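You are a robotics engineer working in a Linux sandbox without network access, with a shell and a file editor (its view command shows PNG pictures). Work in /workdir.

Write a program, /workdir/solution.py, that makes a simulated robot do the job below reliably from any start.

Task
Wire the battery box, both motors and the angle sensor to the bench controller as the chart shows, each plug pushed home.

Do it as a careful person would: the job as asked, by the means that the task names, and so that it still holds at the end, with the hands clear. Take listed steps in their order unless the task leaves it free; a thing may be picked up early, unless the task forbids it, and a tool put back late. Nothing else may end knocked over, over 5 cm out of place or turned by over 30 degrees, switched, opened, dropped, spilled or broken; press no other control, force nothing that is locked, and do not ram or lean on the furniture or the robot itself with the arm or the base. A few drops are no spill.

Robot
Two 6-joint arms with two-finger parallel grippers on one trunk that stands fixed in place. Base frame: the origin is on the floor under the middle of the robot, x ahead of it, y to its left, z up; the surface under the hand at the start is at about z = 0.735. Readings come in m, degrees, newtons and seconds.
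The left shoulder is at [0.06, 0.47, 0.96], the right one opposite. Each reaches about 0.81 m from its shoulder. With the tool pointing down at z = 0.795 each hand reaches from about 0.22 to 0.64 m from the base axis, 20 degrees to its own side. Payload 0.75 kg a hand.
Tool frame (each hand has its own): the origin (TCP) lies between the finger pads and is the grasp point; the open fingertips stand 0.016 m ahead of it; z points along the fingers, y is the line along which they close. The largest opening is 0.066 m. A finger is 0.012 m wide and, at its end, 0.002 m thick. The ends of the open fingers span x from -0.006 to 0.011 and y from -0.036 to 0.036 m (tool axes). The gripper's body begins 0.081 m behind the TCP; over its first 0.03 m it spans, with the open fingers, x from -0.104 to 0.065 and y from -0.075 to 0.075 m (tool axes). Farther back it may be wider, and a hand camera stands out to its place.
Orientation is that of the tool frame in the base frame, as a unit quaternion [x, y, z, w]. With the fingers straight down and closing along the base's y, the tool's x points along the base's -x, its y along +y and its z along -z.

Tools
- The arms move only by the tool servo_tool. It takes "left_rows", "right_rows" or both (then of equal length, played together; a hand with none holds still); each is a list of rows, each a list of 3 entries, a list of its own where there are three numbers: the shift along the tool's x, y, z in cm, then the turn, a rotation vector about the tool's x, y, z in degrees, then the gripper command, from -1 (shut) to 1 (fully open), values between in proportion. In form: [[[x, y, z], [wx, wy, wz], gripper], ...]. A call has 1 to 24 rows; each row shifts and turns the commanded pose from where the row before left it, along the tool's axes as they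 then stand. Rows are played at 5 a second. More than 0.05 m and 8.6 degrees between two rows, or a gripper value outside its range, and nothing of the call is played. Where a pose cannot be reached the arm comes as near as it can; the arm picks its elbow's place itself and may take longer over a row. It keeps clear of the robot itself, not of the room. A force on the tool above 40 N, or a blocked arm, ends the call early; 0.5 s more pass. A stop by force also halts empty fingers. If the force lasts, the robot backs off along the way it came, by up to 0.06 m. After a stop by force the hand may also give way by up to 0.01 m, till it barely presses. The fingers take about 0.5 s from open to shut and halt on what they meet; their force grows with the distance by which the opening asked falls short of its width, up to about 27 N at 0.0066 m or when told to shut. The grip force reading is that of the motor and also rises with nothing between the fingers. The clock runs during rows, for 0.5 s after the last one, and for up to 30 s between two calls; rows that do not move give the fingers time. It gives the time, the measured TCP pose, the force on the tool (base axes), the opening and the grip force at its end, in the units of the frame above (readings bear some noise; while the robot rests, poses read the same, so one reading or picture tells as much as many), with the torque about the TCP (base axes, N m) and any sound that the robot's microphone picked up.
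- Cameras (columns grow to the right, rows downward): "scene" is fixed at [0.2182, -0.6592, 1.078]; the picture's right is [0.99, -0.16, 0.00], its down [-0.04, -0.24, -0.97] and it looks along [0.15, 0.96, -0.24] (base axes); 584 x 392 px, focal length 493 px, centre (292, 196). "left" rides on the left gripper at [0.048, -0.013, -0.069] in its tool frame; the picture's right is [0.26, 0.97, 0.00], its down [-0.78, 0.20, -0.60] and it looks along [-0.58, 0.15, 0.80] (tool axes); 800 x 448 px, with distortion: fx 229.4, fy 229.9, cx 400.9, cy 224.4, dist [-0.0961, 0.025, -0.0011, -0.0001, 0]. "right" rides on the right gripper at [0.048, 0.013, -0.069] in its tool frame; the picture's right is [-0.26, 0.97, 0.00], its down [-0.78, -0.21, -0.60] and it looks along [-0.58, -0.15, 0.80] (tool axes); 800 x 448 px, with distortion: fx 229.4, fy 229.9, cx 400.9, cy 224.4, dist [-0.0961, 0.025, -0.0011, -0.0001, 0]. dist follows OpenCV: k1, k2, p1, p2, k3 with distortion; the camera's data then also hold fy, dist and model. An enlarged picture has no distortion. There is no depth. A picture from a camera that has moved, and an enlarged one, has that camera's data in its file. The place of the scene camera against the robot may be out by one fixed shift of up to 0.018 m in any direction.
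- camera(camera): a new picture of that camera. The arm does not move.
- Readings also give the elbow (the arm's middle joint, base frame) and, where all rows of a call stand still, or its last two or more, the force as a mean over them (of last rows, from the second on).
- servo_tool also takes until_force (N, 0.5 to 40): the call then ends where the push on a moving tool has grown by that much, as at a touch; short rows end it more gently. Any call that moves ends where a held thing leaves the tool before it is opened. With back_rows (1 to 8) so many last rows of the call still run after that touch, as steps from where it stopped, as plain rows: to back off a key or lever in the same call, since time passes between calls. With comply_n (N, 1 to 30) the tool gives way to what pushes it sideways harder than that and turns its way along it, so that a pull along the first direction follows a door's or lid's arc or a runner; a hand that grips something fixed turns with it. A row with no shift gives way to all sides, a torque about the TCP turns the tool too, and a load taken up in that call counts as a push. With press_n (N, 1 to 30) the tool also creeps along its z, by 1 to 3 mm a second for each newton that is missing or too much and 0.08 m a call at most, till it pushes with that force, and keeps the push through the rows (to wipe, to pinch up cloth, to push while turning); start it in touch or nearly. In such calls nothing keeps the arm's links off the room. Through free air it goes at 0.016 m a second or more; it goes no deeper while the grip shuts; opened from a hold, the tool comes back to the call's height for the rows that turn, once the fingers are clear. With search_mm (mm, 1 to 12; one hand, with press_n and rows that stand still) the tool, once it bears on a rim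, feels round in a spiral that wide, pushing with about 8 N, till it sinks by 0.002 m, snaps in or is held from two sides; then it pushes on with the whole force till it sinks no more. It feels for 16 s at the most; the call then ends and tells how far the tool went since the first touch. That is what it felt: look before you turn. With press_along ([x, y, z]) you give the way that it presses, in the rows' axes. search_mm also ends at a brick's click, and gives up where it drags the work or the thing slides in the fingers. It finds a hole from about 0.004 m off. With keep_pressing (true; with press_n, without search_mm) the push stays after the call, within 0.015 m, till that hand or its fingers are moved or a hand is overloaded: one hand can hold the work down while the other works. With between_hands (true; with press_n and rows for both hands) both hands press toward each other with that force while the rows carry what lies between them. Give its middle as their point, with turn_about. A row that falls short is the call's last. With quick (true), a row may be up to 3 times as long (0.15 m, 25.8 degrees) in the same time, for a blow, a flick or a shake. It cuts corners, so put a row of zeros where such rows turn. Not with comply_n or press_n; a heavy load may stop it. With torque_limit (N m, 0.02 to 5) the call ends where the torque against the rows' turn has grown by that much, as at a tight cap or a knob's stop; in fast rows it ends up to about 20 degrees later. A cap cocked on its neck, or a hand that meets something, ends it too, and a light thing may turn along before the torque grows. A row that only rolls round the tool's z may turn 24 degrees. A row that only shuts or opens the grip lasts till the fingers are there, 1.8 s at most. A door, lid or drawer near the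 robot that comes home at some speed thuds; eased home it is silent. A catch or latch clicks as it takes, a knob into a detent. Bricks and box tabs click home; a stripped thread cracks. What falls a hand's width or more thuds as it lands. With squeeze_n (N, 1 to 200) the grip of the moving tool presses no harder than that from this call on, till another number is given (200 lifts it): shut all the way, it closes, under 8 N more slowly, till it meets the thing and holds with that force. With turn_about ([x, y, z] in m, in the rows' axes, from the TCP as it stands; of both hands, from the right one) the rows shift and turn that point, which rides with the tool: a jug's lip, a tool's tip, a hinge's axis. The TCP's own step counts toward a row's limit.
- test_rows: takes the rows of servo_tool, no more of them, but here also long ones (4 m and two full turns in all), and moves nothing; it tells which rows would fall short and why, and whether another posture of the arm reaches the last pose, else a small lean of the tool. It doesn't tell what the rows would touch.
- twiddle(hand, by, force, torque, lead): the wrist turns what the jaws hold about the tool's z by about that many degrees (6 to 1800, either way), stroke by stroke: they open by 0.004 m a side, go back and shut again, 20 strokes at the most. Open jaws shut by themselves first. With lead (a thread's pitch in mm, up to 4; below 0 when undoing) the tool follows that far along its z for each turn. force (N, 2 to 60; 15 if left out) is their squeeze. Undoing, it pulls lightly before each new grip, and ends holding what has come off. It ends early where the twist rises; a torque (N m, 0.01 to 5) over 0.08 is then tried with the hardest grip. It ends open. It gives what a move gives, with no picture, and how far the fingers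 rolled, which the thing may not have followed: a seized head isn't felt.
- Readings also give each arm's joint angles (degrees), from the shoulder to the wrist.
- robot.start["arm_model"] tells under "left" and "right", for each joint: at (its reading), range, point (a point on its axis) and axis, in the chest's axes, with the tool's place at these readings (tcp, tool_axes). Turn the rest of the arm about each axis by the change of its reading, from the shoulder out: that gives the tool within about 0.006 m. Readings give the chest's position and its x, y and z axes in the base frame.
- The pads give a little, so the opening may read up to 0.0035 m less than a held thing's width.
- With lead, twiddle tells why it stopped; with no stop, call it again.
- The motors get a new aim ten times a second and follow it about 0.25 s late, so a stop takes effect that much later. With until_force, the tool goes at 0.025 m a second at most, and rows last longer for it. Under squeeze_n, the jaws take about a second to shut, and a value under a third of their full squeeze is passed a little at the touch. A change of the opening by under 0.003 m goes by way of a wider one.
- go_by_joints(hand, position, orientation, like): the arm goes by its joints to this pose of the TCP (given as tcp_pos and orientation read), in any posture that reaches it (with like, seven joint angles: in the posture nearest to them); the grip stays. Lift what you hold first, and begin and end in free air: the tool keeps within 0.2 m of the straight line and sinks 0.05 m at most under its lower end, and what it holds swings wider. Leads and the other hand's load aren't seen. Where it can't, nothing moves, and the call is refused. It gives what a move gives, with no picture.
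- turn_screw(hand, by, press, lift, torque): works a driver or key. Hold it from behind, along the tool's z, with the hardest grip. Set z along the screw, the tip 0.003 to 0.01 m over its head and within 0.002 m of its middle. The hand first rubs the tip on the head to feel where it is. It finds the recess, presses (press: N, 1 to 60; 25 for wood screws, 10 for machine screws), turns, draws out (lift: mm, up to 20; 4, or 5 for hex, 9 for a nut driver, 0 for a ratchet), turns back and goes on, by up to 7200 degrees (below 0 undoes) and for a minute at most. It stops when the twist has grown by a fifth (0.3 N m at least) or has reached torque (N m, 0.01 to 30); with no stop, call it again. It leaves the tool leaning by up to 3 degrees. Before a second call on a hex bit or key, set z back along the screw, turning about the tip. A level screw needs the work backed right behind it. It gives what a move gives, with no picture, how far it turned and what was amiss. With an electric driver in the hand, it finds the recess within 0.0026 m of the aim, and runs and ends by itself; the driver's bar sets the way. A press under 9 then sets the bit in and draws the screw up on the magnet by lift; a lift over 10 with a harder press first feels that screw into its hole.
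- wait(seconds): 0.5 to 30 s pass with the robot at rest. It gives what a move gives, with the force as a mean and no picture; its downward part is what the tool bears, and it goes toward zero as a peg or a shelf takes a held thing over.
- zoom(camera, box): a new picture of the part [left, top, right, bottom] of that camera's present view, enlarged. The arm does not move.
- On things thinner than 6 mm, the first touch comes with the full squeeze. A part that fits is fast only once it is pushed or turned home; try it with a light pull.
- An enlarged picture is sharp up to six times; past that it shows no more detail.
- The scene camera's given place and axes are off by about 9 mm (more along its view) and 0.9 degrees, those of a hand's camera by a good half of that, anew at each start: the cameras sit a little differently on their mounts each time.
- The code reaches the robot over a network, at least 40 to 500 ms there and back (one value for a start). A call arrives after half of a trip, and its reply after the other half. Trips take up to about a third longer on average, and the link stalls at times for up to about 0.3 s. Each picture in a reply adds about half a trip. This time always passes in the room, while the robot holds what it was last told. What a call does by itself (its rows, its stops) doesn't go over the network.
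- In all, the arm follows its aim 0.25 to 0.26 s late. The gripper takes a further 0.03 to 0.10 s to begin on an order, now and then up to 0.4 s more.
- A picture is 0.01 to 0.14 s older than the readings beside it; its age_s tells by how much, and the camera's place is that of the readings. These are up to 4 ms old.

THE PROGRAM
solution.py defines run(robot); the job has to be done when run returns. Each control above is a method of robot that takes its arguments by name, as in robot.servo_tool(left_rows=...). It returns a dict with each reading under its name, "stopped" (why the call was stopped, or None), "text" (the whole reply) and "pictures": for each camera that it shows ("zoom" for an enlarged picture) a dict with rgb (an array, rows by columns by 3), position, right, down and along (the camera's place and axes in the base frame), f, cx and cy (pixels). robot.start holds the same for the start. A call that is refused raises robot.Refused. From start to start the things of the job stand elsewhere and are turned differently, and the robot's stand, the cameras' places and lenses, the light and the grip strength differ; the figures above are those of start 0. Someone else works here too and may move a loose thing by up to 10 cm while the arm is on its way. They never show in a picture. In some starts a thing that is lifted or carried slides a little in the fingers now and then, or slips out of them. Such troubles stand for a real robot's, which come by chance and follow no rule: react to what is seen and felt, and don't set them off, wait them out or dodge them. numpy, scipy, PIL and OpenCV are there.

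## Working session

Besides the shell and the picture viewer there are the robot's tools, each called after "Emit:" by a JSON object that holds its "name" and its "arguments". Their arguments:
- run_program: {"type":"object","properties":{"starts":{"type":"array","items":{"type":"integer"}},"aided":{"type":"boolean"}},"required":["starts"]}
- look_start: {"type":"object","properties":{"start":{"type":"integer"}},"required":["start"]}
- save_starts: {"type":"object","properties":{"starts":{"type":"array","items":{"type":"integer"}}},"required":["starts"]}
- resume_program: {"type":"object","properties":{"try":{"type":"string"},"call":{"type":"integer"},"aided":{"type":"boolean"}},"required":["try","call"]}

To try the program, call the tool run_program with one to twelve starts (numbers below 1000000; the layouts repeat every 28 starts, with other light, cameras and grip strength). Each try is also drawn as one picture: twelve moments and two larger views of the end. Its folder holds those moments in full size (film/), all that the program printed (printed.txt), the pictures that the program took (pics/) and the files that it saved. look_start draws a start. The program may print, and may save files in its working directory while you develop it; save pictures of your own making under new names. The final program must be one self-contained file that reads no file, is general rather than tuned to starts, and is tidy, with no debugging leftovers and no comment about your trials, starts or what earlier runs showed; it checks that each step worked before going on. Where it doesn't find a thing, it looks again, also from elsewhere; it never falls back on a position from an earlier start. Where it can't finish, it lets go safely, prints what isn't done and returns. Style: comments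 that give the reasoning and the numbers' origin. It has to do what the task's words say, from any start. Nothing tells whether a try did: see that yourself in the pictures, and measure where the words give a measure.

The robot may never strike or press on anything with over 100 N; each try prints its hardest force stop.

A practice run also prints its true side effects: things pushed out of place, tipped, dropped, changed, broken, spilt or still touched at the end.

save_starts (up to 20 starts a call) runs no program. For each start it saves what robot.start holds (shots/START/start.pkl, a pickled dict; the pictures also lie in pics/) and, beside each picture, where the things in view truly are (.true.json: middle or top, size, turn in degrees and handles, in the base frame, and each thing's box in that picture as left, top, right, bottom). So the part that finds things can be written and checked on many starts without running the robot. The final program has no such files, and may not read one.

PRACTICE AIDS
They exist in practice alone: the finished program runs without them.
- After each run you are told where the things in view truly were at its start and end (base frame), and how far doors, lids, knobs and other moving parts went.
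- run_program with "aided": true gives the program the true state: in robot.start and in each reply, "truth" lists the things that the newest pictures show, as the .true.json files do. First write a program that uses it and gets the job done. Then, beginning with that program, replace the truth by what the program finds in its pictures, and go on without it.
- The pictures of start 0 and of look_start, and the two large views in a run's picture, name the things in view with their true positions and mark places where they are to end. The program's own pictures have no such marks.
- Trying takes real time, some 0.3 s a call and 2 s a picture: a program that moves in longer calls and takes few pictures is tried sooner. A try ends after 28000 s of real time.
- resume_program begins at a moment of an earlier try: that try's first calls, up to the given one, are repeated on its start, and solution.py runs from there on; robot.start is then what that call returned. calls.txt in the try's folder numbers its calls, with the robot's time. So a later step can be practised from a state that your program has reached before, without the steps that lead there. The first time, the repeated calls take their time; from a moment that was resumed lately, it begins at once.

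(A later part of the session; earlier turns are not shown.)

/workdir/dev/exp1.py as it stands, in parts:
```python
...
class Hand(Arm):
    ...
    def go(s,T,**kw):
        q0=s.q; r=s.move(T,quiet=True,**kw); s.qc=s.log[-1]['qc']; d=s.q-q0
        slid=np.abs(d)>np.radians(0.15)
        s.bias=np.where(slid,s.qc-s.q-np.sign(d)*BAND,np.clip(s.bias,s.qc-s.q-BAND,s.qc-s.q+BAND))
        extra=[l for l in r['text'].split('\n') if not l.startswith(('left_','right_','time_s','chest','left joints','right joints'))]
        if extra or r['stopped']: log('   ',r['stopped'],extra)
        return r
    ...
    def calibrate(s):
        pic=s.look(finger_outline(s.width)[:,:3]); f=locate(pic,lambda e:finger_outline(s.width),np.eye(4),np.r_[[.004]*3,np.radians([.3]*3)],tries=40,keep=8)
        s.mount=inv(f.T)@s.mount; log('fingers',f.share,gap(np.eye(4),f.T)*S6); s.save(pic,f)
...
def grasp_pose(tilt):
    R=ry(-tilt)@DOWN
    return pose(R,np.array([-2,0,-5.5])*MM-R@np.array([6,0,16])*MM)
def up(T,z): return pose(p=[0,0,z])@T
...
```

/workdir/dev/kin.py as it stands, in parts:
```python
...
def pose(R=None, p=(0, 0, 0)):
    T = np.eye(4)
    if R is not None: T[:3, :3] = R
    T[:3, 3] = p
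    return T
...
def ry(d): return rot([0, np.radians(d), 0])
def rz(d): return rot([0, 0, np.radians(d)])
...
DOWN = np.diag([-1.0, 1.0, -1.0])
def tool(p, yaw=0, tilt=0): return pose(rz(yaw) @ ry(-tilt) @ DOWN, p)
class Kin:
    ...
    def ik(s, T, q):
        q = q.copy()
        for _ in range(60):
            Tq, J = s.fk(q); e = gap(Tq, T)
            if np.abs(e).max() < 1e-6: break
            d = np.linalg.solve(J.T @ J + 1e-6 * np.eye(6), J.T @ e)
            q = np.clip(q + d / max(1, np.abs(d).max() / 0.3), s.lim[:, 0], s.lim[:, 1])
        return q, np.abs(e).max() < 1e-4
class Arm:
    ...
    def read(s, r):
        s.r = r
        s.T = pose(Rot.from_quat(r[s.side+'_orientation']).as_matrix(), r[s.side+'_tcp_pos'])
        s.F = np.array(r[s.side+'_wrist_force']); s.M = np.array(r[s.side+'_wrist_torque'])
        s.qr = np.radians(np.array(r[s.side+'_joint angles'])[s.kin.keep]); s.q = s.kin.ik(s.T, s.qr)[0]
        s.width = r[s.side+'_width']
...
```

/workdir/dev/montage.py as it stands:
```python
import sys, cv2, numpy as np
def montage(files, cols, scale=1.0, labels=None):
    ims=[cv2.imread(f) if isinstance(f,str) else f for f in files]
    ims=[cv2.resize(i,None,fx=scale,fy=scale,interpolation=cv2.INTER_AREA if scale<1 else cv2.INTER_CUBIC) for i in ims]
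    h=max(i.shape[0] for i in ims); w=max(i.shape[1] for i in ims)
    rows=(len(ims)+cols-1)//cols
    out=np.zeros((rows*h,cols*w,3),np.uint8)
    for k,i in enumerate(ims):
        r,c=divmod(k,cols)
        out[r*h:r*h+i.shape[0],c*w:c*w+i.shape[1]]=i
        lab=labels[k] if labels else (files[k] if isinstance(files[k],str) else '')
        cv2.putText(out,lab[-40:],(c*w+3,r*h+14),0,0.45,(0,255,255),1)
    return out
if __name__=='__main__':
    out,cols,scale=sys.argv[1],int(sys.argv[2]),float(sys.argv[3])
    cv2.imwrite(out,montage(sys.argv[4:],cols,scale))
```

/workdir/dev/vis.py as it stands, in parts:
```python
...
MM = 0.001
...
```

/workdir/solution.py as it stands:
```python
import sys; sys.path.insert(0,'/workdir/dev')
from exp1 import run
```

```bash
cd /workdir; head -c 5000 runs/007_start0/log.txt; cat > dev/t3.py <<'E'
from kin import *
d=pickle.load(open('/workdir/runs/007_start0/log.pkl','rb'))
for i,l in enumerate(d['log'][:40]):
    print(i, round(l['t'],1), 'cmd',np.round(l['cmd'][:3,3],4),'T',np.round(l['T'][:3,3],4),'qc',np.round(np.degrees(l['qc']),1),'q',np.round(np.degrees(l['q']),1))
s=pickle.load(open('/workdir/shots/0/start.pkl','rb'))
import pprint; pprint.pprint(s['arm_model'],width=200)
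E
cd dev; python t3.py
```

```text
fingers 1.0 [ 2.1006  2.4862 -4.6246  0.0561  0.047   0.0393]
    None ["left hand out of reach, approached as far as the arm can: row 2 (row 2: the arm can't take that pose from this posture; short by 0.007 m and 0.0 degrees)"]
   settle 0 [ 0.1  0.7 -6.4 -0.2 -0.5 -0.2] F [-0.2  0.4  0.9]
   settle 1 [ 1.6 -5.1  1.1 -1.8 -0.6 -0.6] F [ 0.   1.1 -0.3]
   settle 2 [ -3.9 -16.5   0.6  -4.2   1.3  -1.7] F [ 0.4 -0.2 -0.2]
plug 116 0.7837837837837838 [0.3011 7.6541 4.7387 2.5348 1.4292 1.3812]
   settle 0 [ 3.6  0.9 -0.3  0.  -0.5 -0.2] F [-4.3  0.7  2. ]
   settle 1 [ 0.8  4.2  0.3  0.6 -0.7  0.3] F [-4.4 -0.6  1.7]
    None ["left hand out of reach, approached as far as the arm can: row 1 (row 1: the arm can't take that pose from this posture; short by 0.007 m and 1.0 degrees)"]
   settle 2 [ 1.5  2.6  0.9  0.9 -1.3  0.3] F [-1.3 -0.7 -0.3]
plug 124 0.8378378378378378 [ 3.0496 -1.8659  0.3876 -0.8277 -2.5903 -0.0973]
   settle 0 [  4.1 -16.6   1.8  -3.7  -1.9  -4.7] F [-7.5  2.1 15.6]
   settle 1 [ 1.4 -6.4  0.8  0.6 -0.6 -1.2] F [-7.5  3.8 19.6]
   settle 2 [ 0.9 -6.7  0.7 -0.1 -0.2 -0.5] F [-13.8  10.9  24.1]
closed 0.0151 27.2 [-11.7   3.9  21. ]
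lifted 0.0151 [ 1.9 -1.  -4.2]
held 45 0.6164383561643836 [ 4.4996  0.2487  3.5561  0.5889 -6.9535 -1.0412]
    None ["left hand out of reach, approached as far as the arm can: row 1 (row 1: the arm can't take that pose from this posture; short by 0.006 m and 5.0 degrees)"]
    None ["left hand out of reach, approached as far as the arm can: row 1 (row 1: the arm can't take that pose from this posture; short by 0.025 m and 6.0 degrees)"]
   settle 0 [ 8.  -1.7 -4.6 -1.1  5.9 17.1] F [-0.6 -0.2 -4.1]
   settle 1 [ -89.3  -74.3 -104.   -23.7   45.7   -8.6] F [-3.6  2.2  2.1]
   settle 2 [-69.3  21.3 -52.    2.2  25.9  -1.2] F [-1.9 -0.9 -1.4]
   settle 3 [-67.8 -40.1 -47.9  -8.2  21.3  -7.6] F [-0.9  0.7 -4.5]
   settle 4 [-78.3 -24.1 -50.   -3.5  26.2  -2. ] F [ 1.  -1.6  2. ]
   settle 5 [-51.5 -36.9 -34.3  -7.9  19.9  -7.5] F [5.4 0.6 2.7]
row 58 0.8923076923076924 [-3.7458 11.6445 -2.4583 -0.6561  0.1506 -0.0675] held 41 [ 0.1507 -0.0904 -0.1308 -0.0317  0.2119 -0.0748]
  tip in socket frame [ 28.0656  30.4525  40.4175   7.4085 -20.1255   7.1207]
   settle 0 [-80.6  -0.  -59.6  -2.9  29.    0.6] F [-3.8  0.7  2.1]
   settle 1 [-60.9 -40.7 -41.7  -8.7  20.8  -7.9] F [-3.5  0.9 -0.7]
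   settle 2 [-79.3 -24.4 -57.3  -6.3  28.3  -2.6] F [ 3.1 -1.2 -1.1]
   settle 3 [-55.9 -29.6 -36.3  -6.7  19.8  -5.7] F [ 0.7  0.3 -0.9]
   settle 4 [-83.4 -21.8 -62.7  -5.8  30.   -3.1] F [-2.8  0.9 -0.7]
   settle 5 [-60.4 -29.7 -39.   -6.   20.6  -5.6] F [ 0.  -0.3 -0.5]
row 63 0.984375 [ 0.2219 -0.4224  0.6075 -0.1103 -0.4138 -0.0509] held 37 [ 0.7414 -0.0201 -0.2264 -0.0776  0.6526  0.1077]
  tip in socket frame [ 46.4755  33.4432  47.1451   5.691  -20.1857   5.6761]
   settle 0 [-78.1 -23.3 -59.3  -7.4  29.8  -3.5] F [-4.2  2.   3.1]
   settle 1 [-64.6 -10.6 -44.5  -3.7  22.3  -3.6] F [ 0.8  0.5 -3.1]
   settle 2 [-61.2 -46.4 -43.   -8.6  20.3  -7.6] F [-1.9  0.5 -2.8]
   settle 3 [-61.4 -12.1 -38.8  -1.9  21.   -1.5] F [ 1.  -0.8  2. ]
   settle 4 [-74.4 -35.9 -56.2  -9.1  27.9  -5.6] F [0.6 0.6 2.6]
   settle 5 [-62.7  -6.4 -41.7  -2.1  22.4  -2.8] F [-0.3 -0.3 -3.4]
row 88 0.9887640449438202 [-0.9701 -1.0322  0.3203 -0.3357 -1.6639 -0.3506] held 37 [ 0.8797  0.0418 -0.2049 -0.1046  0.7318  0.243 ]
  tip in socket frame [ 60.5126   8.5031  51.9342   1.6903 -20.7342   2.5281]
   settle 0 [-59.5 -45.1 -44.1  -8.8  20.1  -7. ] F [ 1.4  0.6 -2.1]
   settle 1 [-52.8  -7.9 -30.9  -0.5  18.1  -0.8] F [1.3 0.4 1.8]
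   settle 2 [-66.8 -24.2 -52.3  -7.9  25.8  -4.4] F [-1.4  1.2 -1.5]
   settle 3 [-58.5  -2.6 -39.2  -1.3  19.3  -1.7] F [-0.8 -0.4 -2.8]
   settle 4 [-84.6 -42.4 -69.8  -8.6  30.3  -6. ] F [ 0.3 -0.9  0.8]
   settle 5 [-50.8 -28.5 -32.1  -3.6  18.7  -5.3] F [1.3 0.7 1.7]
push 0 [ 49.6  33.3  39.4   8.  -18.4   5.2] F [-6.2  2.2  3.6] M [-0.1   0.09 -0.05] 0.015
push 3 [ 53.5  30.4  41.2   7.9 -19.    4.4] F [-5.2  1.1  4.6] M [ 0.    0.1  -0.03] 0.015
push 6 [ 58.1  29.9  42.2   7.7 -19.3   4.9] F [-4.7  1.2  2.6] M [-0.01  0.01  0.07] 0.015
push 9 [ 62.   27.8  43.6   7.6 -19.9   4.4] F [-4.9  0.9  3.1] M [-0.04  0.05  0.  ] 0.015
push 12 [ 66.2  25.8  45.1   7.5 -20.5   4.1] F [-5.   1.1  3.7] M [-0.02  0.06 -0.06] 0.015
push 15 [ 70.5  24.4  46.6   7.4 -21.2   4.3] F [-3.6  1.5  2.9] M [-0.04  0.09 -0.08] 0.015
push 18 [ 75.   22.7  48.1   7.3 -21.5   4.1] F [-4.6  0.7  3.5] M [ 0.    0.05 -0.01] 0.015
push 21 [ 78.7  20.6  49.5   7.1 -22.2   3.8] F [-4.7  1.6  2.9] M [-0.03  0.04 -0.11] 0.015
push 24 [ 82.8  18.7  50.9   6.9 -22.7   3.6] F [-3.9  0.8  2.1] M [-0.03  0.05 -0.06] 0.015
push 27 [ 87.5  16.5  53.    6.7 -23.4   3.3] F [-2.9  1.5  3.2] M [ 0.03  0.03 -0.02] 0.015
push 30 [ 92.4  16.1  54.1   6.6 -23.6   3.8] F [-6.1  1.1  3. ] M [ 0.05 -0.05  0.03] 0.015
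push 33 [ 95.9  13.8  55.8   6.6 -24.4   3.2] F [-4.6  1.1  2.4] M [ 0.06 -0.01  0.01] 0.015
push 36 [0 5.2 cmd [0.36 0.3  0.9 ] T [0.3609 0.2965 0.9045] qc [ 29.5   5.3 115.4   0.   59.3  29.5] q [ 29.9   4.8 115.1   0.2  59.2  29.6]
1 8.2 cmd [0.421  0.3852 0.8234] T [0.4239 0.3806 0.8283] qc [ 11.9   9.2 136.1  19.2   7.2 -23.6] q [ 12.3   8.8 135.6  21.    7.7 -24.9]
2 9.7 cmd [0.4159 0.3904 0.7831] T [0.4209 0.3845 0.7948] qc [  11.5   16.5  137.3  103.8    2.  -108.8] q [ 12.2  14.8 136.3  53.    2.5 -57.1]
3 11.0 cmd [0.4141 0.3969 0.7754] T [0.4194 0.3903 0.7873] qc [  11.2   17.8  137.7  156.5    2.  -161.9] q [ 12.2  16.  136.6  45.7   0.7 -50.2]
4 12.3 cmd [0.4207 0.4087 0.778 ] T [0.4249 0.4017 0.7878] qc [ 10.9  17.7 137.7  36.8  -3.9 -42.6] q [ 11.8  16.3 136.9  59.3  -2.7 -64.4]
5 14.4 cmd [0.4195 0.3936 0.7641] T [0.4179 0.3914 0.7726] qc [ 12.   20.7 135.8   2.   -2.   -6.2] q [ 12.6  18.9 136.   56.8  -0.5 -60.2]
6 15.6 cmd [0.4221 0.3941 0.7634] T [0.4207 0.3881 0.772 ] qc [  11.1   21.1  135.4  149.6    2.6 -154.3] q [ 12.6  19.3 135.2  71.1   0.3 -74.7]
7 16.7 cmd [0.4112 0.3988 0.763 ] T [0.42   0.3897 0.7714] qc [  10.8   20.1  136.5  102.9    1.1 -107.6] q [ 12.1  19.3 135.2  55.2   1.1 -59.1]
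8 19.2 cmd [0.405  0.4173 0.7405] T [0.42   0.4072 0.7567] qc [ 11.7  24.4 137.9  43.   -7.8 -44.2] q [ 12.8  22.3 136.3  50.3  -6.9 -50.8]
9 20.8 cmd [0.408  0.4008 0.7414] T [0.4227 0.397  0.7577] qc [ 10.7  24.6 138.2  -6.3  -8.7   1.8] q [ 11.1  22.5 136.8  -4.6  -7.5   0.9]
10 22.3 cmd [0.4146 0.3902 0.7447] T [0.4232 0.3973 0.7578] qc [ 12.6  24.7 137.2  -0.6  -9.   -4.5] q [ 11.2  22.5 136.9  -1.1  -7.8  -3.4]
11 24.4 cmd [0.4146 0.3902 0.7447] T [0.4218 0.3861 0.7575] qc [ 12.6  24.7 137.2  -0.6  -9.   -4.5] q [ 13.1  22.7 136.7  -0.1  -7.8  -4.2]
12 25.9 cmd [0.4146 0.3902 0.7747] T [0.4206 0.386  0.7782] qc [ 12.6  18.2 137.8  -1.7  -3.   -3.3] q [ 13.1  18.1 136.7  -0.9  -2.5  -3.8]
13 28.0 cmd [0.4103 0.3827 0.7939] T [0.4173 0.3868 0.7771] qc [  17.3   14.7  133.5  152.5  -13.2 -135.8] q [ 13.2  18.  136.7   6.4  -1.2  -9.6]
14 29.1 cmd [0.4576 0.2442 0.8491] T [0.4173 0.3844 0.7785] qc [ 20.6  17.8 127.3 -65.8 -23.  101.9] q [ 13.5  17.7 136.7   3.7  -1.1  -6.6]
15 31.7 cmd [0.5303 0.3804 0.8612] T [0.5146 0.457  0.8779] qc [ 23.6  21.2 121.1  78.7 -32.8 -24. ] q [ 17.4  22.3 132.9  50.3 -53.6 -37.4]
16 33.8 cmd [0.5368 0.2743 0.8913] T [0.4946 0.3614 0.8259] qc [ 22.1  17.8 118.7  -3.6 -10.   61.4] q [ 19.9  19.7 130.3  41.  -20.2 -22.1]
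17 35.5 cmd [0.5206 0.3218 0.848 ] T [0.4931 0.4228 0.8218] qc [ 18.1  19.1 119.6 103.6  -0.7 -49. ] q [ 15.7  19.5 129.   71.9 -22.1 -54.8]
18 36.8 cmd [0.5249 0.3048 0.848 ] T [0.5036 0.4068 0.8239] qc [ 19.6  20.8 121.8  -0.2 -10.8  53.9] q [ 14.5  20.3 130.3  42.6 -21.6 -29.5]
19 38.3 cmd [0.4935 0.2936 0.8331] T [0.4768 0.4196 0.8082] qc [ 22.2  19.4 121.9 106.4   0.  -50. ] q [ 16.8  20.1 131.6  68.3 -22.8 -49.6]
20 40.9 cmd [0.5476 0.3071 0.8678] T [0.5152 0.3935 0.8351] qc [ 19.2  20.8 118.6  10.2 -11.1  42. ] q [ 15.7  20.3 128.7  40.7 -22.4 -28.8]
21 42.5 cmd [0.5178 0.3234 0.8333] T [0.4955 0.4342 0.8172] qc [ 18.   20.9 119.4 121.7  -0.5 -67.4] q [ 14.2  20.4 128.4  72.4 -22.1 -56.1]
22 44.0 cmd [0.5342 0.3213 0.8522] T [0.5139 0.4179 0.8328] qc [ 18.8  20.6 120.6  21.5  -9.7  31.1] q [ 14.2  20.4 128.9  48.3 -24.  -36. ]
23 45.5 cmd [0.5125 0.3055 0.8365] T [0.4905 0.4231 0.8118] qc [ 19.1  20.6 120.2 125.4   2.6 -71. ] q [ 14.5  20.4 129.2  68.6 -19.7 -52.9]
24 47.1 cmd [0.5457 0.3268 0.861 ] T [0.518  0.4153 0.8382] qc [ 18.4  20.6 119.2  28.9 -10.4  24.2] q [ 14.5  20.3 128.8  46.6 -25.3 -33.5]
25 48.6 cmd [0.5165 0.3102 0.8357] T [0.495  0.4232 0.8145] qc [ 18.4  21.  120.  134.6   3.2 -80.4] q [ 14.   20.4 128.8  66.2 -19.2 -50.8]
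26 50.9 cmd [0.5503 0.3238 0.8582] T [0.524  0.4164 0.8378] qc [ 19.1  21.7 117.2  42.5  -9.4  10.4] q [ 15.   21.4 127.2  50.8 -26.2 -37.8]
27 52.2 cmd [0.543  0.3086 0.864 ] T [0.5105 0.4037 0.823 ] qc [ 17.6  20.3 116.7 -33.9  -4.1  87.6] q [ 15.3  20.8 126.3  62.9 -18.  -47.7]
28 53.7 cmd [0.5301 0.334  0.8362] T [0.5071 0.4395 0.8215] qc [ 15.8  21.6 117.9  57.1   0.9  -4.5] q [ 12.6  20.7 126.2  75.  -20.7 -60.5]
29 55.2 cmd [0.5308 0.2955 0.8472] T [0.5073 0.4052 0.8173] qc [ 17.9  21.9 118.4 -43.8  -8.8  96.1] q [ 13.5  20.9 127.   54.3 -14.9 -41.5]
30 56.7 cmd [0.5418 0.3294 0.8451] T [0.5203 0.429  0.8347] qc [ 18.5  22.1 117.5  56.   -6.9  -2.9] q [ 14.3  21.3 127.1  57.4 -26.1 -43.7]
31 58.3 cmd [0.5437 0.3042 0.863 ] T [0.5086 0.3995 0.8202] qc [ 17.8  20.8 117.1 -27.3  -6.5  80.9] q [ 15.1  21.  127.   56.  -17.1 -40.8]
32 60.6 cmd [0.5279 0.3315 0.8314] T [0.5071 0.437  0.8221] qc [ 16.8  22.1 118.2  61.9  -0.8  -8.9] q [ 13.4  20.9 126.8  70.6 -22.3 -55.7]
33 62.2 cmd [0.5264 0.2863 0.8439] T [0.5004 0.3998 0.8089] qc [ 18.7  22.4 118.8 -43.7 -10.3  96.8] q [ 13.8  21.5 127.8  50.  -14.1 -36.3]
34 63.7 cmd [0.5422 0.321  0.8551] T [0.5144 0.4161 0.8303] qc [ 19.5  21.1 117.7  51.4  -7.6   2.5] q [ 16.   21.4 127.8  56.9 -26.2 -41.9]
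35 65.3 cmd [0.5406 0.3004 0.8611] T [0.5061 0.3945 0.8172] qc [ 17.6  20.9 117.3 139.4   7.3 -85.6] q [ 15.3  21.  126.6  58.5 -15.3 -43.3]
36 66.7 cmd [0.5485 0.3504 0.8477] T [0.5322 0.4343 0.8478] qc [ 17.   22.2 118.7  45.9 -11.2   7.7] q [ 13.3  21.1 126.6  51.3 -28.3 -37.9]
37 68.5 cmd [0.5189 0.2987 0.8327] T [0.4984 0.4204 0.8101] qc [ 19.   22.3 119.5 -40.1  -5.8  94.9] q [ 13.4  21.3 128.4  60.2 -17.8 -44.2]
38 69.8 cmd [0.5247 0.3048 0.8331] T [0.4977 0.4223 0.8087] qc [ 19.5  22.5 117.1  45.9   0.1   7.7] q [ 15.3  22.1 127.5  70.4 -21.7 -54.9]
39 71.1 cmd [0.5292 0.3052 0.8345] T [0.5016 0.42   0.8102] qc [ 19.4  22.8 116.5  47.   -0.1   6.4] q [ 15.3  22.3 127.1  68.5 -21.6 -53.8]
{'left': {'at': [38.47, -0.98, 0.0, 88.14, 0.02, 94.03, 38.29],
          'axis': [[0.0, 0.0, -1.0], [0.622, 0.783, 0.0], [0.0, 0.0, 0.0], [0.622, 0.783, 0.0], [-0.782, 0.6213, -0.0495], [0.6221, 0.783, -0.0004], [0.0166, -0.0126, 0.9998]],
          'point': [[0.06, 0.47, -0.048], [0.06, 0.47, 0.0], [0.06, 0.47, 0.0], [0.1026, 0.4362, 0.301], [0.259, 0.3119, 0.3109], [0.3372, 0.2498, 0.3158], [0.3355, 0.2511, 0.2111]],
          'range': [[-175.0, 175.0], [-104.0, 70.0], [0.0, 0.0], [2.0, 178.0], [-175.0, 175.0], [-105.0, 126.0], [-175.0, 175.0]],
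          'slides': [False, False, False, False, False, False, False],
          'tcp': [0.334, 0.2523, 0.1161],
          'tool_axes': [[-0.9999, 0.0022, 0.0158], [0.0024, 0.9999, 0.0126], [-0.0158, 0.0126, -0.9998]]},
 'right': {'at': [56.32, 36.65, 0.0, 53.69, 0.07, 91.1, 55.81],
           'axis': [[0.0, 0.0, 1.0], [-0.8321, 0.5546, 0.0], [0.0, 0.0, 0.0], [-0.8321, 0.5546, 0.0], [0.5546, 0.8321, -0.0059], [-0.8321, 0.5546, 0.0012], [-0.0149, -0.0202, -0.9997]],
           'point': [[0.06, -0.47, -0.0481], [0.06, -0.47, 0.0], [0.06, -0.47, 0.0], [0.1858, -0.2812, 0.2052], [0.2967, -0.1148, 0.204], [0.3522, -0.0316, 0.2034], [0.3506, -0.0337, 0.0987]],
           'range': [[-175.0, 175.0], [-104.0, 70.0], [0.0, 0.0], [2.0, 178.0], [-175.0, 175.0], [-105.0, 126.0], [-175.0, 175.0]],
           'slides': [False, False, False, False, False, False, False],
           'tcp': [0.3493, -0.0356, 0.0037],
           'tool_axes': [[-0.9999, -0.0079, 0.0143], [-0.0082, 0.9998, -0.0201], [-0.0141, -0.0202, -0.9997]]}}
```

```bash
cd /workdir/dev; cat > t4.py <<'E'
from kin import *
s=pickle.load(open('/workdir/shots/0/start.pkl','rb'))
k=Kin(s,'left')
def G(tilt):
    R=ry(-tilt)@DOWN
    return pose(R,np.array([-2,0,-5.5])*.001-R@np.array([6,0,16])*.001)
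qs=np.radians([30,20,110,0,50,30])
def ok(P,t):
    q,g=k.ik(P@G(t),qs); q=np.degrees(q)
    return g and q[2]>32 and abs(q[4])>18 and q[1]<64, q
for name,z,hs,xs in (('insert',.765,(0,),(.47,.5,.54)),('pick',.742,(-40,0,40),(.29,.36,.43,.5))):
  for h in hs:
    for x in xs:
        out=[]
        for y in (-.1,-.05,0,.05,.1,.2,.3,.4,.48):
            g=[t for t in range(0,50,5) if ok(pose(rz(h),[x,y,z]),t)[0]]
            out.append(f'{y:5.2f}:'+''.join(str(t//5) if t in g else '.' for t in range(0,50,5)))
        print(name,h,x,' '.join(out))
print(ok(pose(rz(0),[.5,0,.765]),30))
E
python t4.py
```

```text
insert 0 0.47 -0.10:.......... -0.05:..........  0.00:....456789  0.05:.123456789  0.10:0123456789  0.20:0123456789  0.30:01234...89  0.40:0123....89  0.48:0123......
insert 0 0.5 -0.10:.......... -0.05:..........  0.00:......6789  0.05:..23456789  0.10:0123456789  0.20:0123456789  0.30:012345..89  0.40:01234....9  0.48:0123......
insert 0 0.54 -0.10:.......... -0.05:..........  0.00:..........  0.05:.....56789  0.10:..23456789  0.20:0123456789  0.30:012345...9  0.40:01234....9  0.48:01234....9
pick -40 0.29 -0.10:...3456789 -0.05:0123456789  0.00:0123456789  0.05:01234...89  0.10:0123....89  0.20:012....789  0.30:01....6789  0.40:0....5..89  0.48:0....56...
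pick -40 0.36 -0.10:.....56789 -0.05:..234567.9  0.00:0123456..9  0.05:012345...9  0.10:01234....9  0.20:012.....89  0.30:012....789  0.40:01....67..  0.48:012..5678.
pick -40 0.43 -0.10:.......789 -0.05:....4567..  0.00:..23456...  0.05:012345....  0.10:01234.....  0.20:0123.....9  0.30:0123....89  0.40:0123..6789  0.48:0123456789
pick -40 0.5 -0.10:.......... -0.05:.......78.  0.00:....4567..  0.05:..23456...  0.10:012345....  0.20:01234....9  0.30:01234...89  0.40:0123456789  0.48:0123456789
pick 0 0.29 -0.10:.......... -0.05:0123456789  0.00:0123456789  0.05:0123456789  0.10:0123456789  0.20:0123456789  0.30:01...567..  0.40:0....5....  0.48:0.........
pick 0 0.36 -0.10:.......... -0.05:...3456789  0.00:0123456789  0.05:0123456789  0.10:0123456789  0.20:0123456789  0.30:012...6789  0.40:01....6...  0.48:01....6...
pick 0 0.43 -0.10:.......... -0.05:..........  0.00:..23456789  0.05:0123456789  0.10:0123456789  0.20:0123456789  0.30:0123...789  0.40:012....78.  0.48:012....7..
pick 0 0.5 -0.10:.......... -0.05:..........  0.00:.......789  0.05:...3456789  0.10:0123456789  0.20:0123456789  0.30:01234...89  0.40:0123....89  0.48:0123....8.
pick 40 0.29 -0.10:.......... -0.05:012.......  0.00:01234567..  0.05:0123456789  0.10:0123456789  0.20:0123456789  0.30:0123456789  0.40:0...45678.  0.48:0....5....
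pick 40 0.36 -0.10:.......... -0.05:..........  0.00:012345....  0.05:0123456789  0.10:0123456789  0.20:0123456789  0.30:0123456789  0.40:0123456789  0.48:01...5678.
pick 40 0.43 -0.10:.......... -0.05:..........  0.00:..........  0.05:01234567..  0.10:0123456789  0.20:0123456789  0.30:0123456789  0.40:0123456789  0.48:0123456789
pick 40 0.5 -0.10:.......... -0.05:..........  0.00:..........  0.05:..........  0.10:01234567..  0.20:0123456789  0.30:0123456789  0.40:0123456789  0.48:0123456789
(np.True_, array([ 54.4966,  62.3813,  46.4504, -29.2358,  56.3442,  67.7128]))
```

```bash
cd /workdir/dev; python - <<'E'
s=open('exp1.py').read()
s=s.replace("np.array([-2,0,-5.5])*MM","np.array([-7+tilt/10,0,-5.0])*MM").replace("col,28)","col,10)")
open('exp1.py','w').write(s)
E
python - <<'E'
import json
for t in json.load(open('/workdir/shots/0/pics/000_scene.true.json')): print(t)
E
```

```text
time_s
things
```

Emit:
{"name": "run_program", "arguments": {"starts": [0], "aided": true}}

```text
start 0: the program ran to its end; ended at 151 s after 115 calls; force stops 0; side effects: none; picture: runs/008_start0/film.png
truly, at the start (base frame, m): red lead middle [0.343, 0.463, 0.738]; red plug middle [0.456, 0.483, 0.742], turned -107.0 degrees; red plug middle [0.425, 0.384, 0.742], turned -107.0 degrees; yellow lead middle [0.251, 0.174, 0.738]; yellow plug middle [0.362, 0.208, 0.742], turned -99.0 degrees; yellow plug middle [0.345, 0.106, 0.742], turned -99.0 degrees; blue lead middle [0.328, 0.069, 0.742]; blue plug middle [0.44, 0.021, 0.742], turned -82.0 degrees; blue plug middle [0.425, 0.124, 0.742], turned -82.0 degrees; green lead middle [0.239, -0.086, 0.738]; green plug middle [0.355, -0.089, 0.742], turned -65.0 degrees; green plug middle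 [0.311, 0.005, 0.742], turned -65.0 degrees; wiring chart middle [0.733, 0.064, 0.868], turned -89.0 degrees; fork post middle [0.354, 0.605, 0.8], turned -90.0 degrees
truly, at the end (base frame, m): red lead middle [0.357, 0.448, 0.738]; red plug middle [0.456, 0.483, 0.742], turned -104.0 degrees; red plug middle [0.46, 0.394, 0.742], turned -90.0 degrees; yellow lead middle [0.325, 0.235, 0.743]; yellow plug middle [0.471, 0.285, 0.764], turned -89.0 degrees; yellow plug middle [0.342, 0.098, 0.742], turned -136.0 degrees; blue lead middle [0.329, 0.076, 0.74]; blue plug middle [0.44, 0.021, 0.742], turned -83.0 degrees; blue plug middle [0.426, 0.125, 0.742], turned -87.0 degrees; green lead middle [0.239, -0.086, 0.738]; green plug middle [0.355, -0.089, 0.742], turned -65.0 degrees; green plug middle [0.311, 0.005, 0.742], turned -65.0 degrees; fork post middle [0.354, 0.605, 0.8], turned -90.0 degrees; wiring chart middle [0.733, 0.064, 0.868], turned -89.0 degrees; throwing ball middle [0.354, 0.677, 0.769], turned 90.0 degrees
```

```bash
cd /workdir/runs/008_start0; cat log.txt; ls
```

```text
fingers 1.0 [ 2.1017  2.4899 -4.6225  0.0592  0.0436  0.0449]
   settle 0 [-1.2  1.2 -0.7 -0.1  0.2  0.5] F [ 2.4 -0.1  3. ]
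   settle 1 [ 0.3  0.3 -0.1  0.1 -0.1 -0.3] F [ 1.9 -0.1 -0.5]
plug 128 0.8648648648648649 [ 5.5371 -3.0269  1.5933 -0.9074 -0.6327  0.5471]
   settle 0 [ 2.1 -0.6  2.4 -0.2 -0.7 -0.3] F [-4.1  0.5  1.8]
   settle 1 [-0.6  0.8 -1.   0.2  0.2  0.5] F [ 3.1 -0.4 -4.4]
plug 128 0.8648648648648649 [-0.3866  0.2686 -0.8867  0.9721 -1.4753 -0.2045]
   settle 0 [-0.9 -0.3 -1.8  0.4  0.  -0.2] F [1.  0.4 2. ]
   settle 1 [ 0.3  0.8 -0.4 -0.1  0.2 -0.3] F [1.1 0.4 2.9]
closed 0.0148 26.2 [-0.4  0.9  4.1]
lifted 0.0148 [ 4.  -0.6 -2.6]
held 59 0.7564102564102564 [-0.5109  0.354   0.6355 -0.6576  0.1074 -0.183 ]
   settle 0 [ 0.8  1.4 -1.4  0.1  0.1  0. ] F [-4.2  1.1  2. ]
   settle 1 [-0.7 -0.2  0.1 -0.  -0.1  0. ] F [-4.2  0.7  1.4]
   settle 2 [-1.6  0.4 -0.   0.2  0.3 -0.7] F [ 4.7 -1.2 -2.9]
   settle 3 [ 0.9 -0.8  0.9 -0.3 -0.2  0.1] F [ 4.6 -1.2 -3.4]
   settle 4 [ 1.6  0.3  0.6  0.1 -0.4  0.5] F [-0.6 -0.5 -2.9]
   settle 5 [-1.1  0.5  0.2  0.2  0.4 -0.1] F [-1.8  0.8 -1.8]
row 22 0.4074074074074074 [11.915   6.953  10.6273 -1.0942  0.454  -0.7999] held 59 [ 0.1509  0.0394 -0.2457 -0.3035 -0.2456 -0.1995]
  tip in socket frame [-14.2618  -7.0686  12.6346  -1.1517  -0.8965  -0.9051]
   settle 0 [ 0.8 -1.2 -0.2 -0.  -0.2 -0.2] F [-4.2  0.7  2.7]
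   settle 1 [-1.4  0.9  0.4  0.1  0.2  0.2] F [-1.5  1.6  1.4]
   settle 2 [ 1.5 -0.7  0.6 -0.2 -0.2 -0.3] F [ 5.3 -0.3 -4.1]
   settle 3 [ 1.   0.6 -0.1  0.  -0.1  0.3] F [-3.6  0.6 -0.7]
   settle 4 [ 0.1  0.3 -0.3  0.2  0.1  0.2] F [-3.1  1.4  1.2]
row 12 0.42857142857142855 [-0.4835  2.9689 -1.6779  0.0825 -1.2825 -1.7761] held 54 [-0.0076 -0.152   0.1454 -0.5263  0.168  -0.3088]
  tip in socket frame [-15.4745  -2.8733  -5.0738   0.2218   1.1975  -1.9619]
   settle 0 [-0.7  0.1 -0.8 -0.1 -0.  -0.2] F [-4.7  0.7  1.6]
   settle 1 [-0.9  0.2 -0.1  0.1  0.2  0.1] F [ 3.1 -1.  -0.8]
   settle 2 [-0.8 -0.4 -0.1 -0.   0.2 -0.2] F [ 3.6 -1.3 -0.7]
   settle 3 [ 2.  -0.9  0.4 -0.2 -0.4 -0.1] F [ 1.1 -0.6 -0.8]
   settle 4 [-1.2  0.6 -0.8  0.   0.1  0.4] F [-3.5  1.3  0.7]
   settle 5 [-1.9  0.2 -0.3  0.2  0.7 -0.6] F [ 2.9 -0.9 -0.8]
row 9 0.5 [ 1.0725 -0.5333  1.5559  0.2504  0.7703 -0.0055] held 60 [-0.2569 -0.2461  0.4788 -0.2389 -0.9748 -0.5296]
  tip in socket frame [-1.2275  0.4811  2.2701 -0.0053 -1.4106  0.6797]
   settle 0 [ 2.6 -0.1  0.9  0.1 -0.6  0.2] F [-4.8  0.7  2.3]
   settle 1 [-1.8 -0.2 -1.   0.1  0.1 -0.3] F [-1.7  1.5  0.4]
   settle 2 [-0.1 -0.5  0.1 -0.   0.1  0.4] F [ 3.2 -0.1 -0.6]
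push 0 [-2.4  0.9 -0.6  0.1  0.3 -0.1] F [-4.4  1.5  2.3] M [-0.03 -0.05 -0.05] 0.0148
push 3 [ 0.9  0.1 -0.4  0.2  0.3 -0.1] F [-5.1  1.9  2.4] M [ 0.   -0.07 -0.06] 0.0148
push 6 [ 3.6 -0.4 -0.9  0.2  0.3  0. ] F [-4.3  1.2  1.8] M [ 0.02 -0.05 -0.02] 0.0148
push 9 [ 6.7 -0.7 -0.6  0.2  0.3  0.1] F [-6.6  0.3  1.2] M [ 0.01 -0.07  0.04] 0.0148
push 12 [ 8.8 -0.9 -0.1  0.2  0.3  0.1] F [-4.7  0.9  1.8] M [-0.01 -0.11  0.  ] 0.0148
push 15 [12.  -1.  -0.9  0.2  0.3  0.1] F [-4.4  0.2  1.3] M [ 0.   -0.08  0.03] 0.0148
push 18 [15.4 -0.  -1.   0.2  0.3  0.1] F [-4.5  0.3  2.3] M [ 0.   -0.06  0.03] 0.0148
push 21 [16.1 -0.4 -1.4  0.2  0.7  0.1] F [-7.4 -0.2  1.5] M [ 0.   -0.05 -0.02] 0.0148
push 24 [16.4 -0.4 -2.4  0.3  1.1  0. ] F [-9.8  0.6  2.8] M [-0.04 -0.1   0.06] 0.0148
push 27 [16.7 -0.4 -3.7  0.5  1.5  0. ] F [-11.7   0.3   2.9] M [-0.01 -0.04  0.03] 0.0148
push 30 [16.6 -0.5 -5.9  0.6  2.   0. ] F [-14.6   0.9   3.5] M [-0.03 -0.08  0.04] 0.0148
push 33 [16.8 -0.3 -7.1  0.7  2.5  0.1] F [-16.9   1.6   4.2] M [-0.06 -0.08  0.08] 0.0148
push 36 [16.8 -0.5 -9.2  0.8  3.   0.1] F [-19.3   1.6   3.9] M [ 0.   -0.05  0.04] 0.0148
push 39 [ 16.9  -0.6 -10.    0.9   3.4  -0. ] F [-22.    2.    6.8] M [ 0.01 -0.06  0.08] 0.0148
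push 42 [ 17.   -0.5 -10.5   1.1   4.   -0. ] F [-24.9   1.8   9.3] M [-0.06 -0.07  0.06] 0.0148
  pushed: tip in socket frame [17.7365 -0.7451 -8.1769  0.8622  3.4258 -0.1982] held [-0.9504 -0.1922  1.0394 -0.3483 -0.3067 -0.0223] flex [ 1.6314 -0.0081  0.8594  0.092   0.2484 -0.1724]
relaxed [ 16.   -1.  -10.3   1.5   3.9   0.1] [ 1.1 -0.1 -0.2]
opened [ 15.7  -0.7 -10.3   1.7   4.    0. ] [ 3.   0.2 -1.2] 0.0239
   settle 0 [-3.5  3.  -1.5  0.2  0.7  0.1] F [0.4 0.2 1.9]
   settle 1 [-0.   0.2  0.5  0.2 -0.1  0.1] F [ 3.  -3.9 -3. ]
plug 132 0.8918918918918919 [-1.7801 -9.3493  2.1732 -2.3521 -0.2343 -0.4539]
   settle 0 [-0.7  1.  -1.9 -0.4  0.1  0.2] F [ 1.  -0.1  2.4]
   settle 1 [-0.7  1.  -0.1  0.4  0.   0.2] F [ 0.9 -1.9  1.6]
plug 132 0.8918918918918919 [ 0.0078  1.5244 -0.9211 -0.3164 -0.2004  0.2672]
   settle 0 [ 0.4 -0.9 -0.  -0.1  0.2  0. ] F [-0.3 -0.4  2.8]
   settle 1 [ 0.4 -1.3  1.1 -0.3 -0.3 -0. ] F [-4.2  4.1  3.3]
   settle 2 [-0.9  0.7  0.4  0.4  0.1 -0.2] F [ 4.2 -3.4 -4.7]
closed 0.0151 26.8 [ 1.6 -0.6 -0.4]
lifted 0.0151 [ 0.  -0.6 -3.6]
held 62 0.7848101265822784 [-1.2236  0.2389  1.0705 -0.273   0.1357 -1.1906]
   settle 0 [ 1.9  0.8  2.7 -0.1 -0.3 -0.1] F [-4.6  2.   3.6]
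   settle 1 [-1.3 -2.   1.1  0.  -0.   0. ] F [-1.3 -0.5 -4.1]
   settle 2 [-0.2  0.6 -0.6 -0.1  0.1 -0.1] F [ 2.2 -1.3 -3.2]
   settle 3 [-0.7  0.8 -0.6  0.1  0.2  0. ] F [ 1.  -0.6 -0.8]
   settle 4 [-0.8  0.8 -0.5  0.2  0.2 -0.1] F [ 0.9 -0.7 -0.4]
   settle 5 [-0.3  0.4 -0.5  0.  -0.   0. ] F [ 0.9 -0.5 -1.1]
row 20 0.9090909090909091 [-1.5422 -4.3309 -4.3953  1.0199 -1.9924 -1.1001] held 53 [-0.5402 -0.1304  0.6249 -0.0692  0.8937  0.0216]
  tip in socket frame [-25.6402   4.4168  -3.1339   1.1252   2.0578  -0.9137]
   settle 0 [-0.3 -0.1 -2.6  0.1  0.  -0.1] F [-4.4  2.2  3.5]
   settle 1 [-1.3  0.7 -1.4  0.4  0.2 -0.1] F [-0.2  0.2  1.9]
   settle 2 [-0.5 -1.8 -0.  -0.3  0.  -0.3] F [-0.6  0.9  1.5]
   settle 3 [-0.2  0.5  0.2  0.1  0.  -0.3] F [-0.6  1.   0.1]
row 28 0.9655172413793104 [-0.7067  0.8452  0.287   0.006   0.4261  0.3917] held 53 [-0.5737 -0.047   0.6021 -0.5326  0.6455  0.4109]
  tip in socket frame [-15.464   -1.2954  -4.1308  -0.1633  -0.4656   0.7363]
   settle 0 [ 0.5 -1.3  1.3  0.1  0.1  0.1] F [-5.   2.3  1.8]
   settle 1 [-0.3  0.8 -1.4 -0.1 -0.2  0. ] F [-4.1  2.8 -0.5]
   settle 2 [-1.4  1.4 -1.2  0.1  0.3 -0.1] F [ 1.8 -2.4 -1.1]
   settle 3 [ 1.5 -0.9  1.  -0.1  0.1  0. ] F [ 2.  -2.7  1. ]
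   settle 4 [ 1.  -0.1 -0.2 -0.1 -0.2  0. ] F [-4.8  1.6  1.9]
   settle 5 [-0.4  0.5 -0.5  0.  -0.  -0.2] F [-2.5  0.9  2.3]
row 30 0.8333333333333334 [-0.6299  0.3009  0.6247  0.1561 -0.2601 -0.2476] held 54 [-0.5091 -0.0302  0.5511 -0.5962  0.4961  0.691 ]
  tip in socket frame [-4.3195 -0.7542  0.9453  0.1826  0.2751 -0.0371]
   settle 0 [ 0.8 -0.1  1.2  0.1 -0.   0.3] F [ 1.5 -1.3  2.2]
   settle 1 [ 0.6 -0.9 -0.5 -0.4 -0.4 -0.1] F [-2.7  1.6 -1.7]
   settle 2 [-0.4  1.1  0.3  0.2  0.2  0.3] F [ 3.1 -1.5  0.3]
   settle 3 [ 0.6  0.2  0.5  0.1 -0.1 -0.1] F [ 0.   1.  -1.3]
   settle 4 [ 0.5  0.2  0.3  0.1 -0.1 -0.1] F [-1.5  1.7 -2.2]
push 0 [-0.5  2.  -1.4  0.4  0.2 -0. ] F [-5.5  1.7  1.9] M [-0.03 -0.07  0.02] 0.015
push 3 [ 1.9  1.7 -1.8  0.5  0.3 -0. ] F [-5.2  2.3  1.4] M [-0.05 -0.05  0.04] 0.015
push 6 [ 3.1  1.1 -2.   0.5  0.5 -0.1] F [-6.9  1.9 -0.2] M [-0.04 -0.05  0.03] 0.015
push 9 [ 4.7  1.  -2.3  0.5  0.6 -0.2] F [-8.6  2.7  2.9] M [-0.03 -0.05  0.08] 0.015
push 12 [ 6.9  0.5 -2.5  0.7  0.7 -0.3] F [-8.4  2.2  2.6] M [0.04 0.07 0.08] 0.015
push 15 [ 8.6  0.5 -2.4  0.8  0.6 -0.2] F [-11.9   4.4   5.3] M [-0.04 -0.11  0.03] 0.015
push 18 [ 9.8  0.5 -2.9  0.8  1.  -0.2] F [-15.1   4.1   8. ] M [-0.02 -0.14  0.1 ] 0.015
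push 21 [10.1  0.6 -3.1  1.   1.3 -0.1] F [-17.    5.1   9.1] M [-0.03 -0.15  0.1 ] 0.015
push 24 [10.8  0.4 -5.   1.   1.8 -0.2] F [-19.8   6.4   9.7] M [-0.03 -0.11  0.06] 0.015
    None ['heard: snap']
push 27 [14.6  0.6 -5.   1.1  1.7 -0.2] F [-18.8   5.5   9.5] M [-0.04 -0.06  0.08] 0.015
push 30 [15.   0.4 -5.1  1.2  2.  -0.4] F [-22.2   7.1  11.9] M [-0.04 -0.08  0.03] 0.015
  pushed: tip in socket frame [12.6004  1.0196 -0.6193  0.6949 -2.7173  1.3628] held [-1.2217 -0.1944  1.1468 -0.4492 -4.4933  1.2571] flex [-1.0221 -0.168   1.2965 -0.0338  0.2069  0.5542]
relaxed [14.8  0.2 -5.   1.6  2.  -0.5] [-2.5  0.8  4.3]
opened [15.9 -0.4 -5.2  1.5  1.7 -0.6] [ 0.1 -0.3  0.6] 0.0238
calls.txt
film
film.png
log.pkl
log.txt
pics
printed.txt
solution.py
v001.jpg
v002.jpg
v003.jpg
v004.jpg
v005.jpg
v006.jpg
v007.jpg
v008.jpg
v009.jpg
v010.jpg
v011.jpg
v012.jpg
v013.jpg
v014.jpg
v015.jpg
v016.jpg
v017.jpg
```

```bash
cd /workdir/runs/008_start0; python /workdir/dev/montage.py /workdir/view/m.jpg 3 0.8 v004.jpg v005.jpg v006.jpg v007.jpg v008.jpg v009.jpg v012.jpg v013.jpg v014.jpg v015.jpg v016.jpg v017.jpg
```

```text
(no output)
```

View /workdir/view/m.jpg

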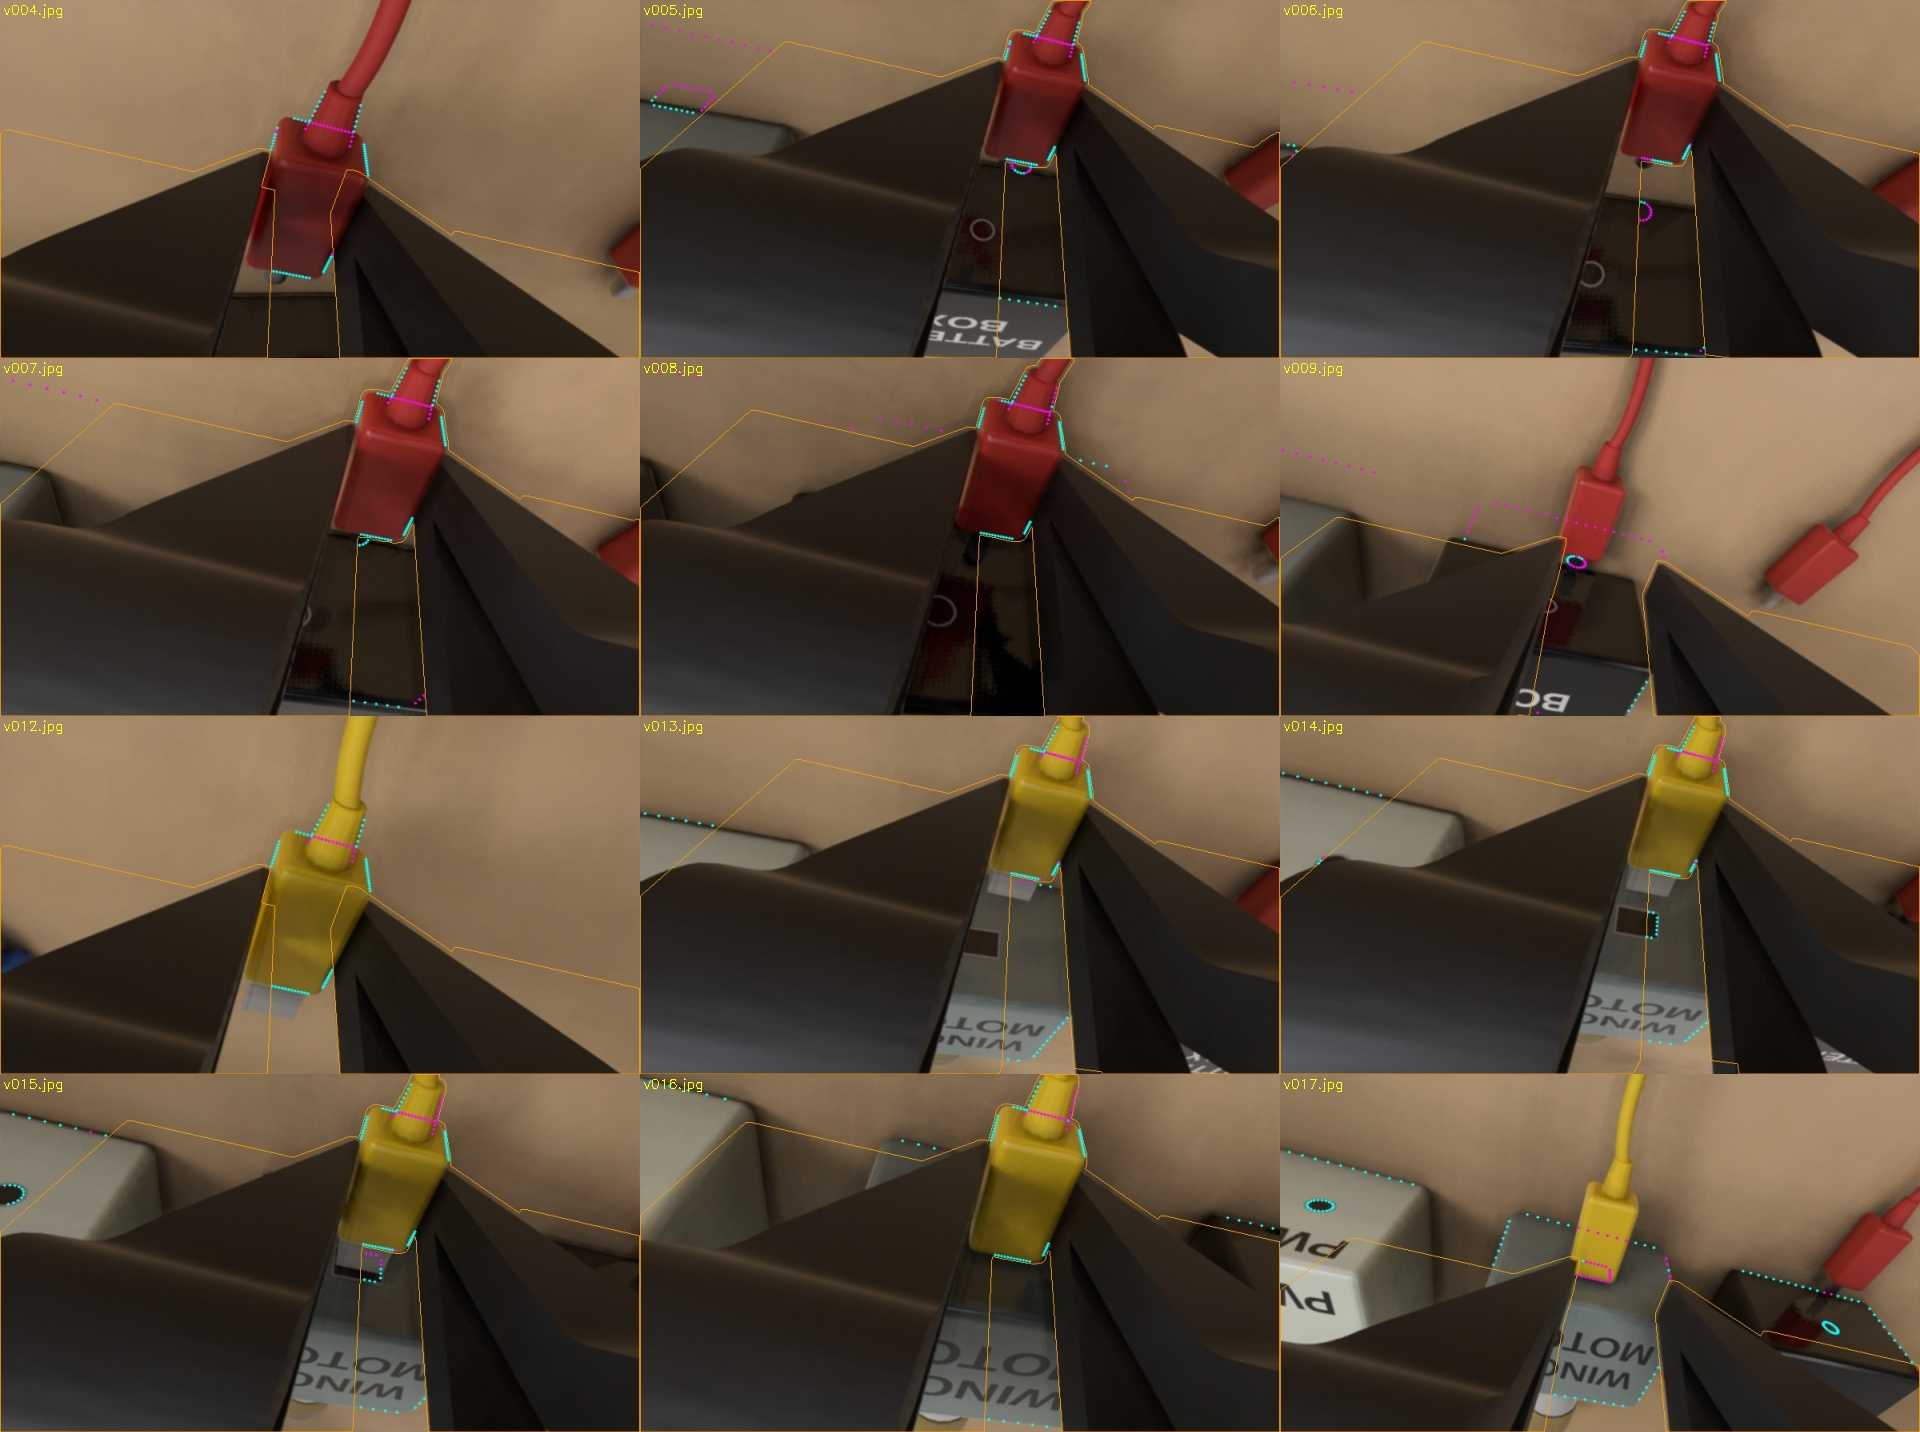

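```bash
cd /workdir/dev; cat > exp2.py <<'E'
from exp1 import *
def run(robot):
    L=Hand(robot,'left'); R=Hand(robot,'right'); R.go(tool([0.25,-0.45,0.85])); L.go(tool([0.27,0.33,0.85]),still=1)
    out=[]
    for h in (L,R):
        h.calibrate()
        for g in (1,0.1,-0.27,-0.55,-1):
            h.grip=g; h.go(h.cmd,still=4)
            d=robot.camera(camera=h.side)['pictures'][h.side]; out.append(dict(d,mount=h.mount,width=h.width,side=h.side))
    pickle.dump(out,open('fing.pkl','wb'))
E
sed -i 's/exp1/exp2/' ../solution.py; cat ../solution.py
```

```text
import sys; sys.path.insert(0,'/workdir/dev')
from exp2 import run
```

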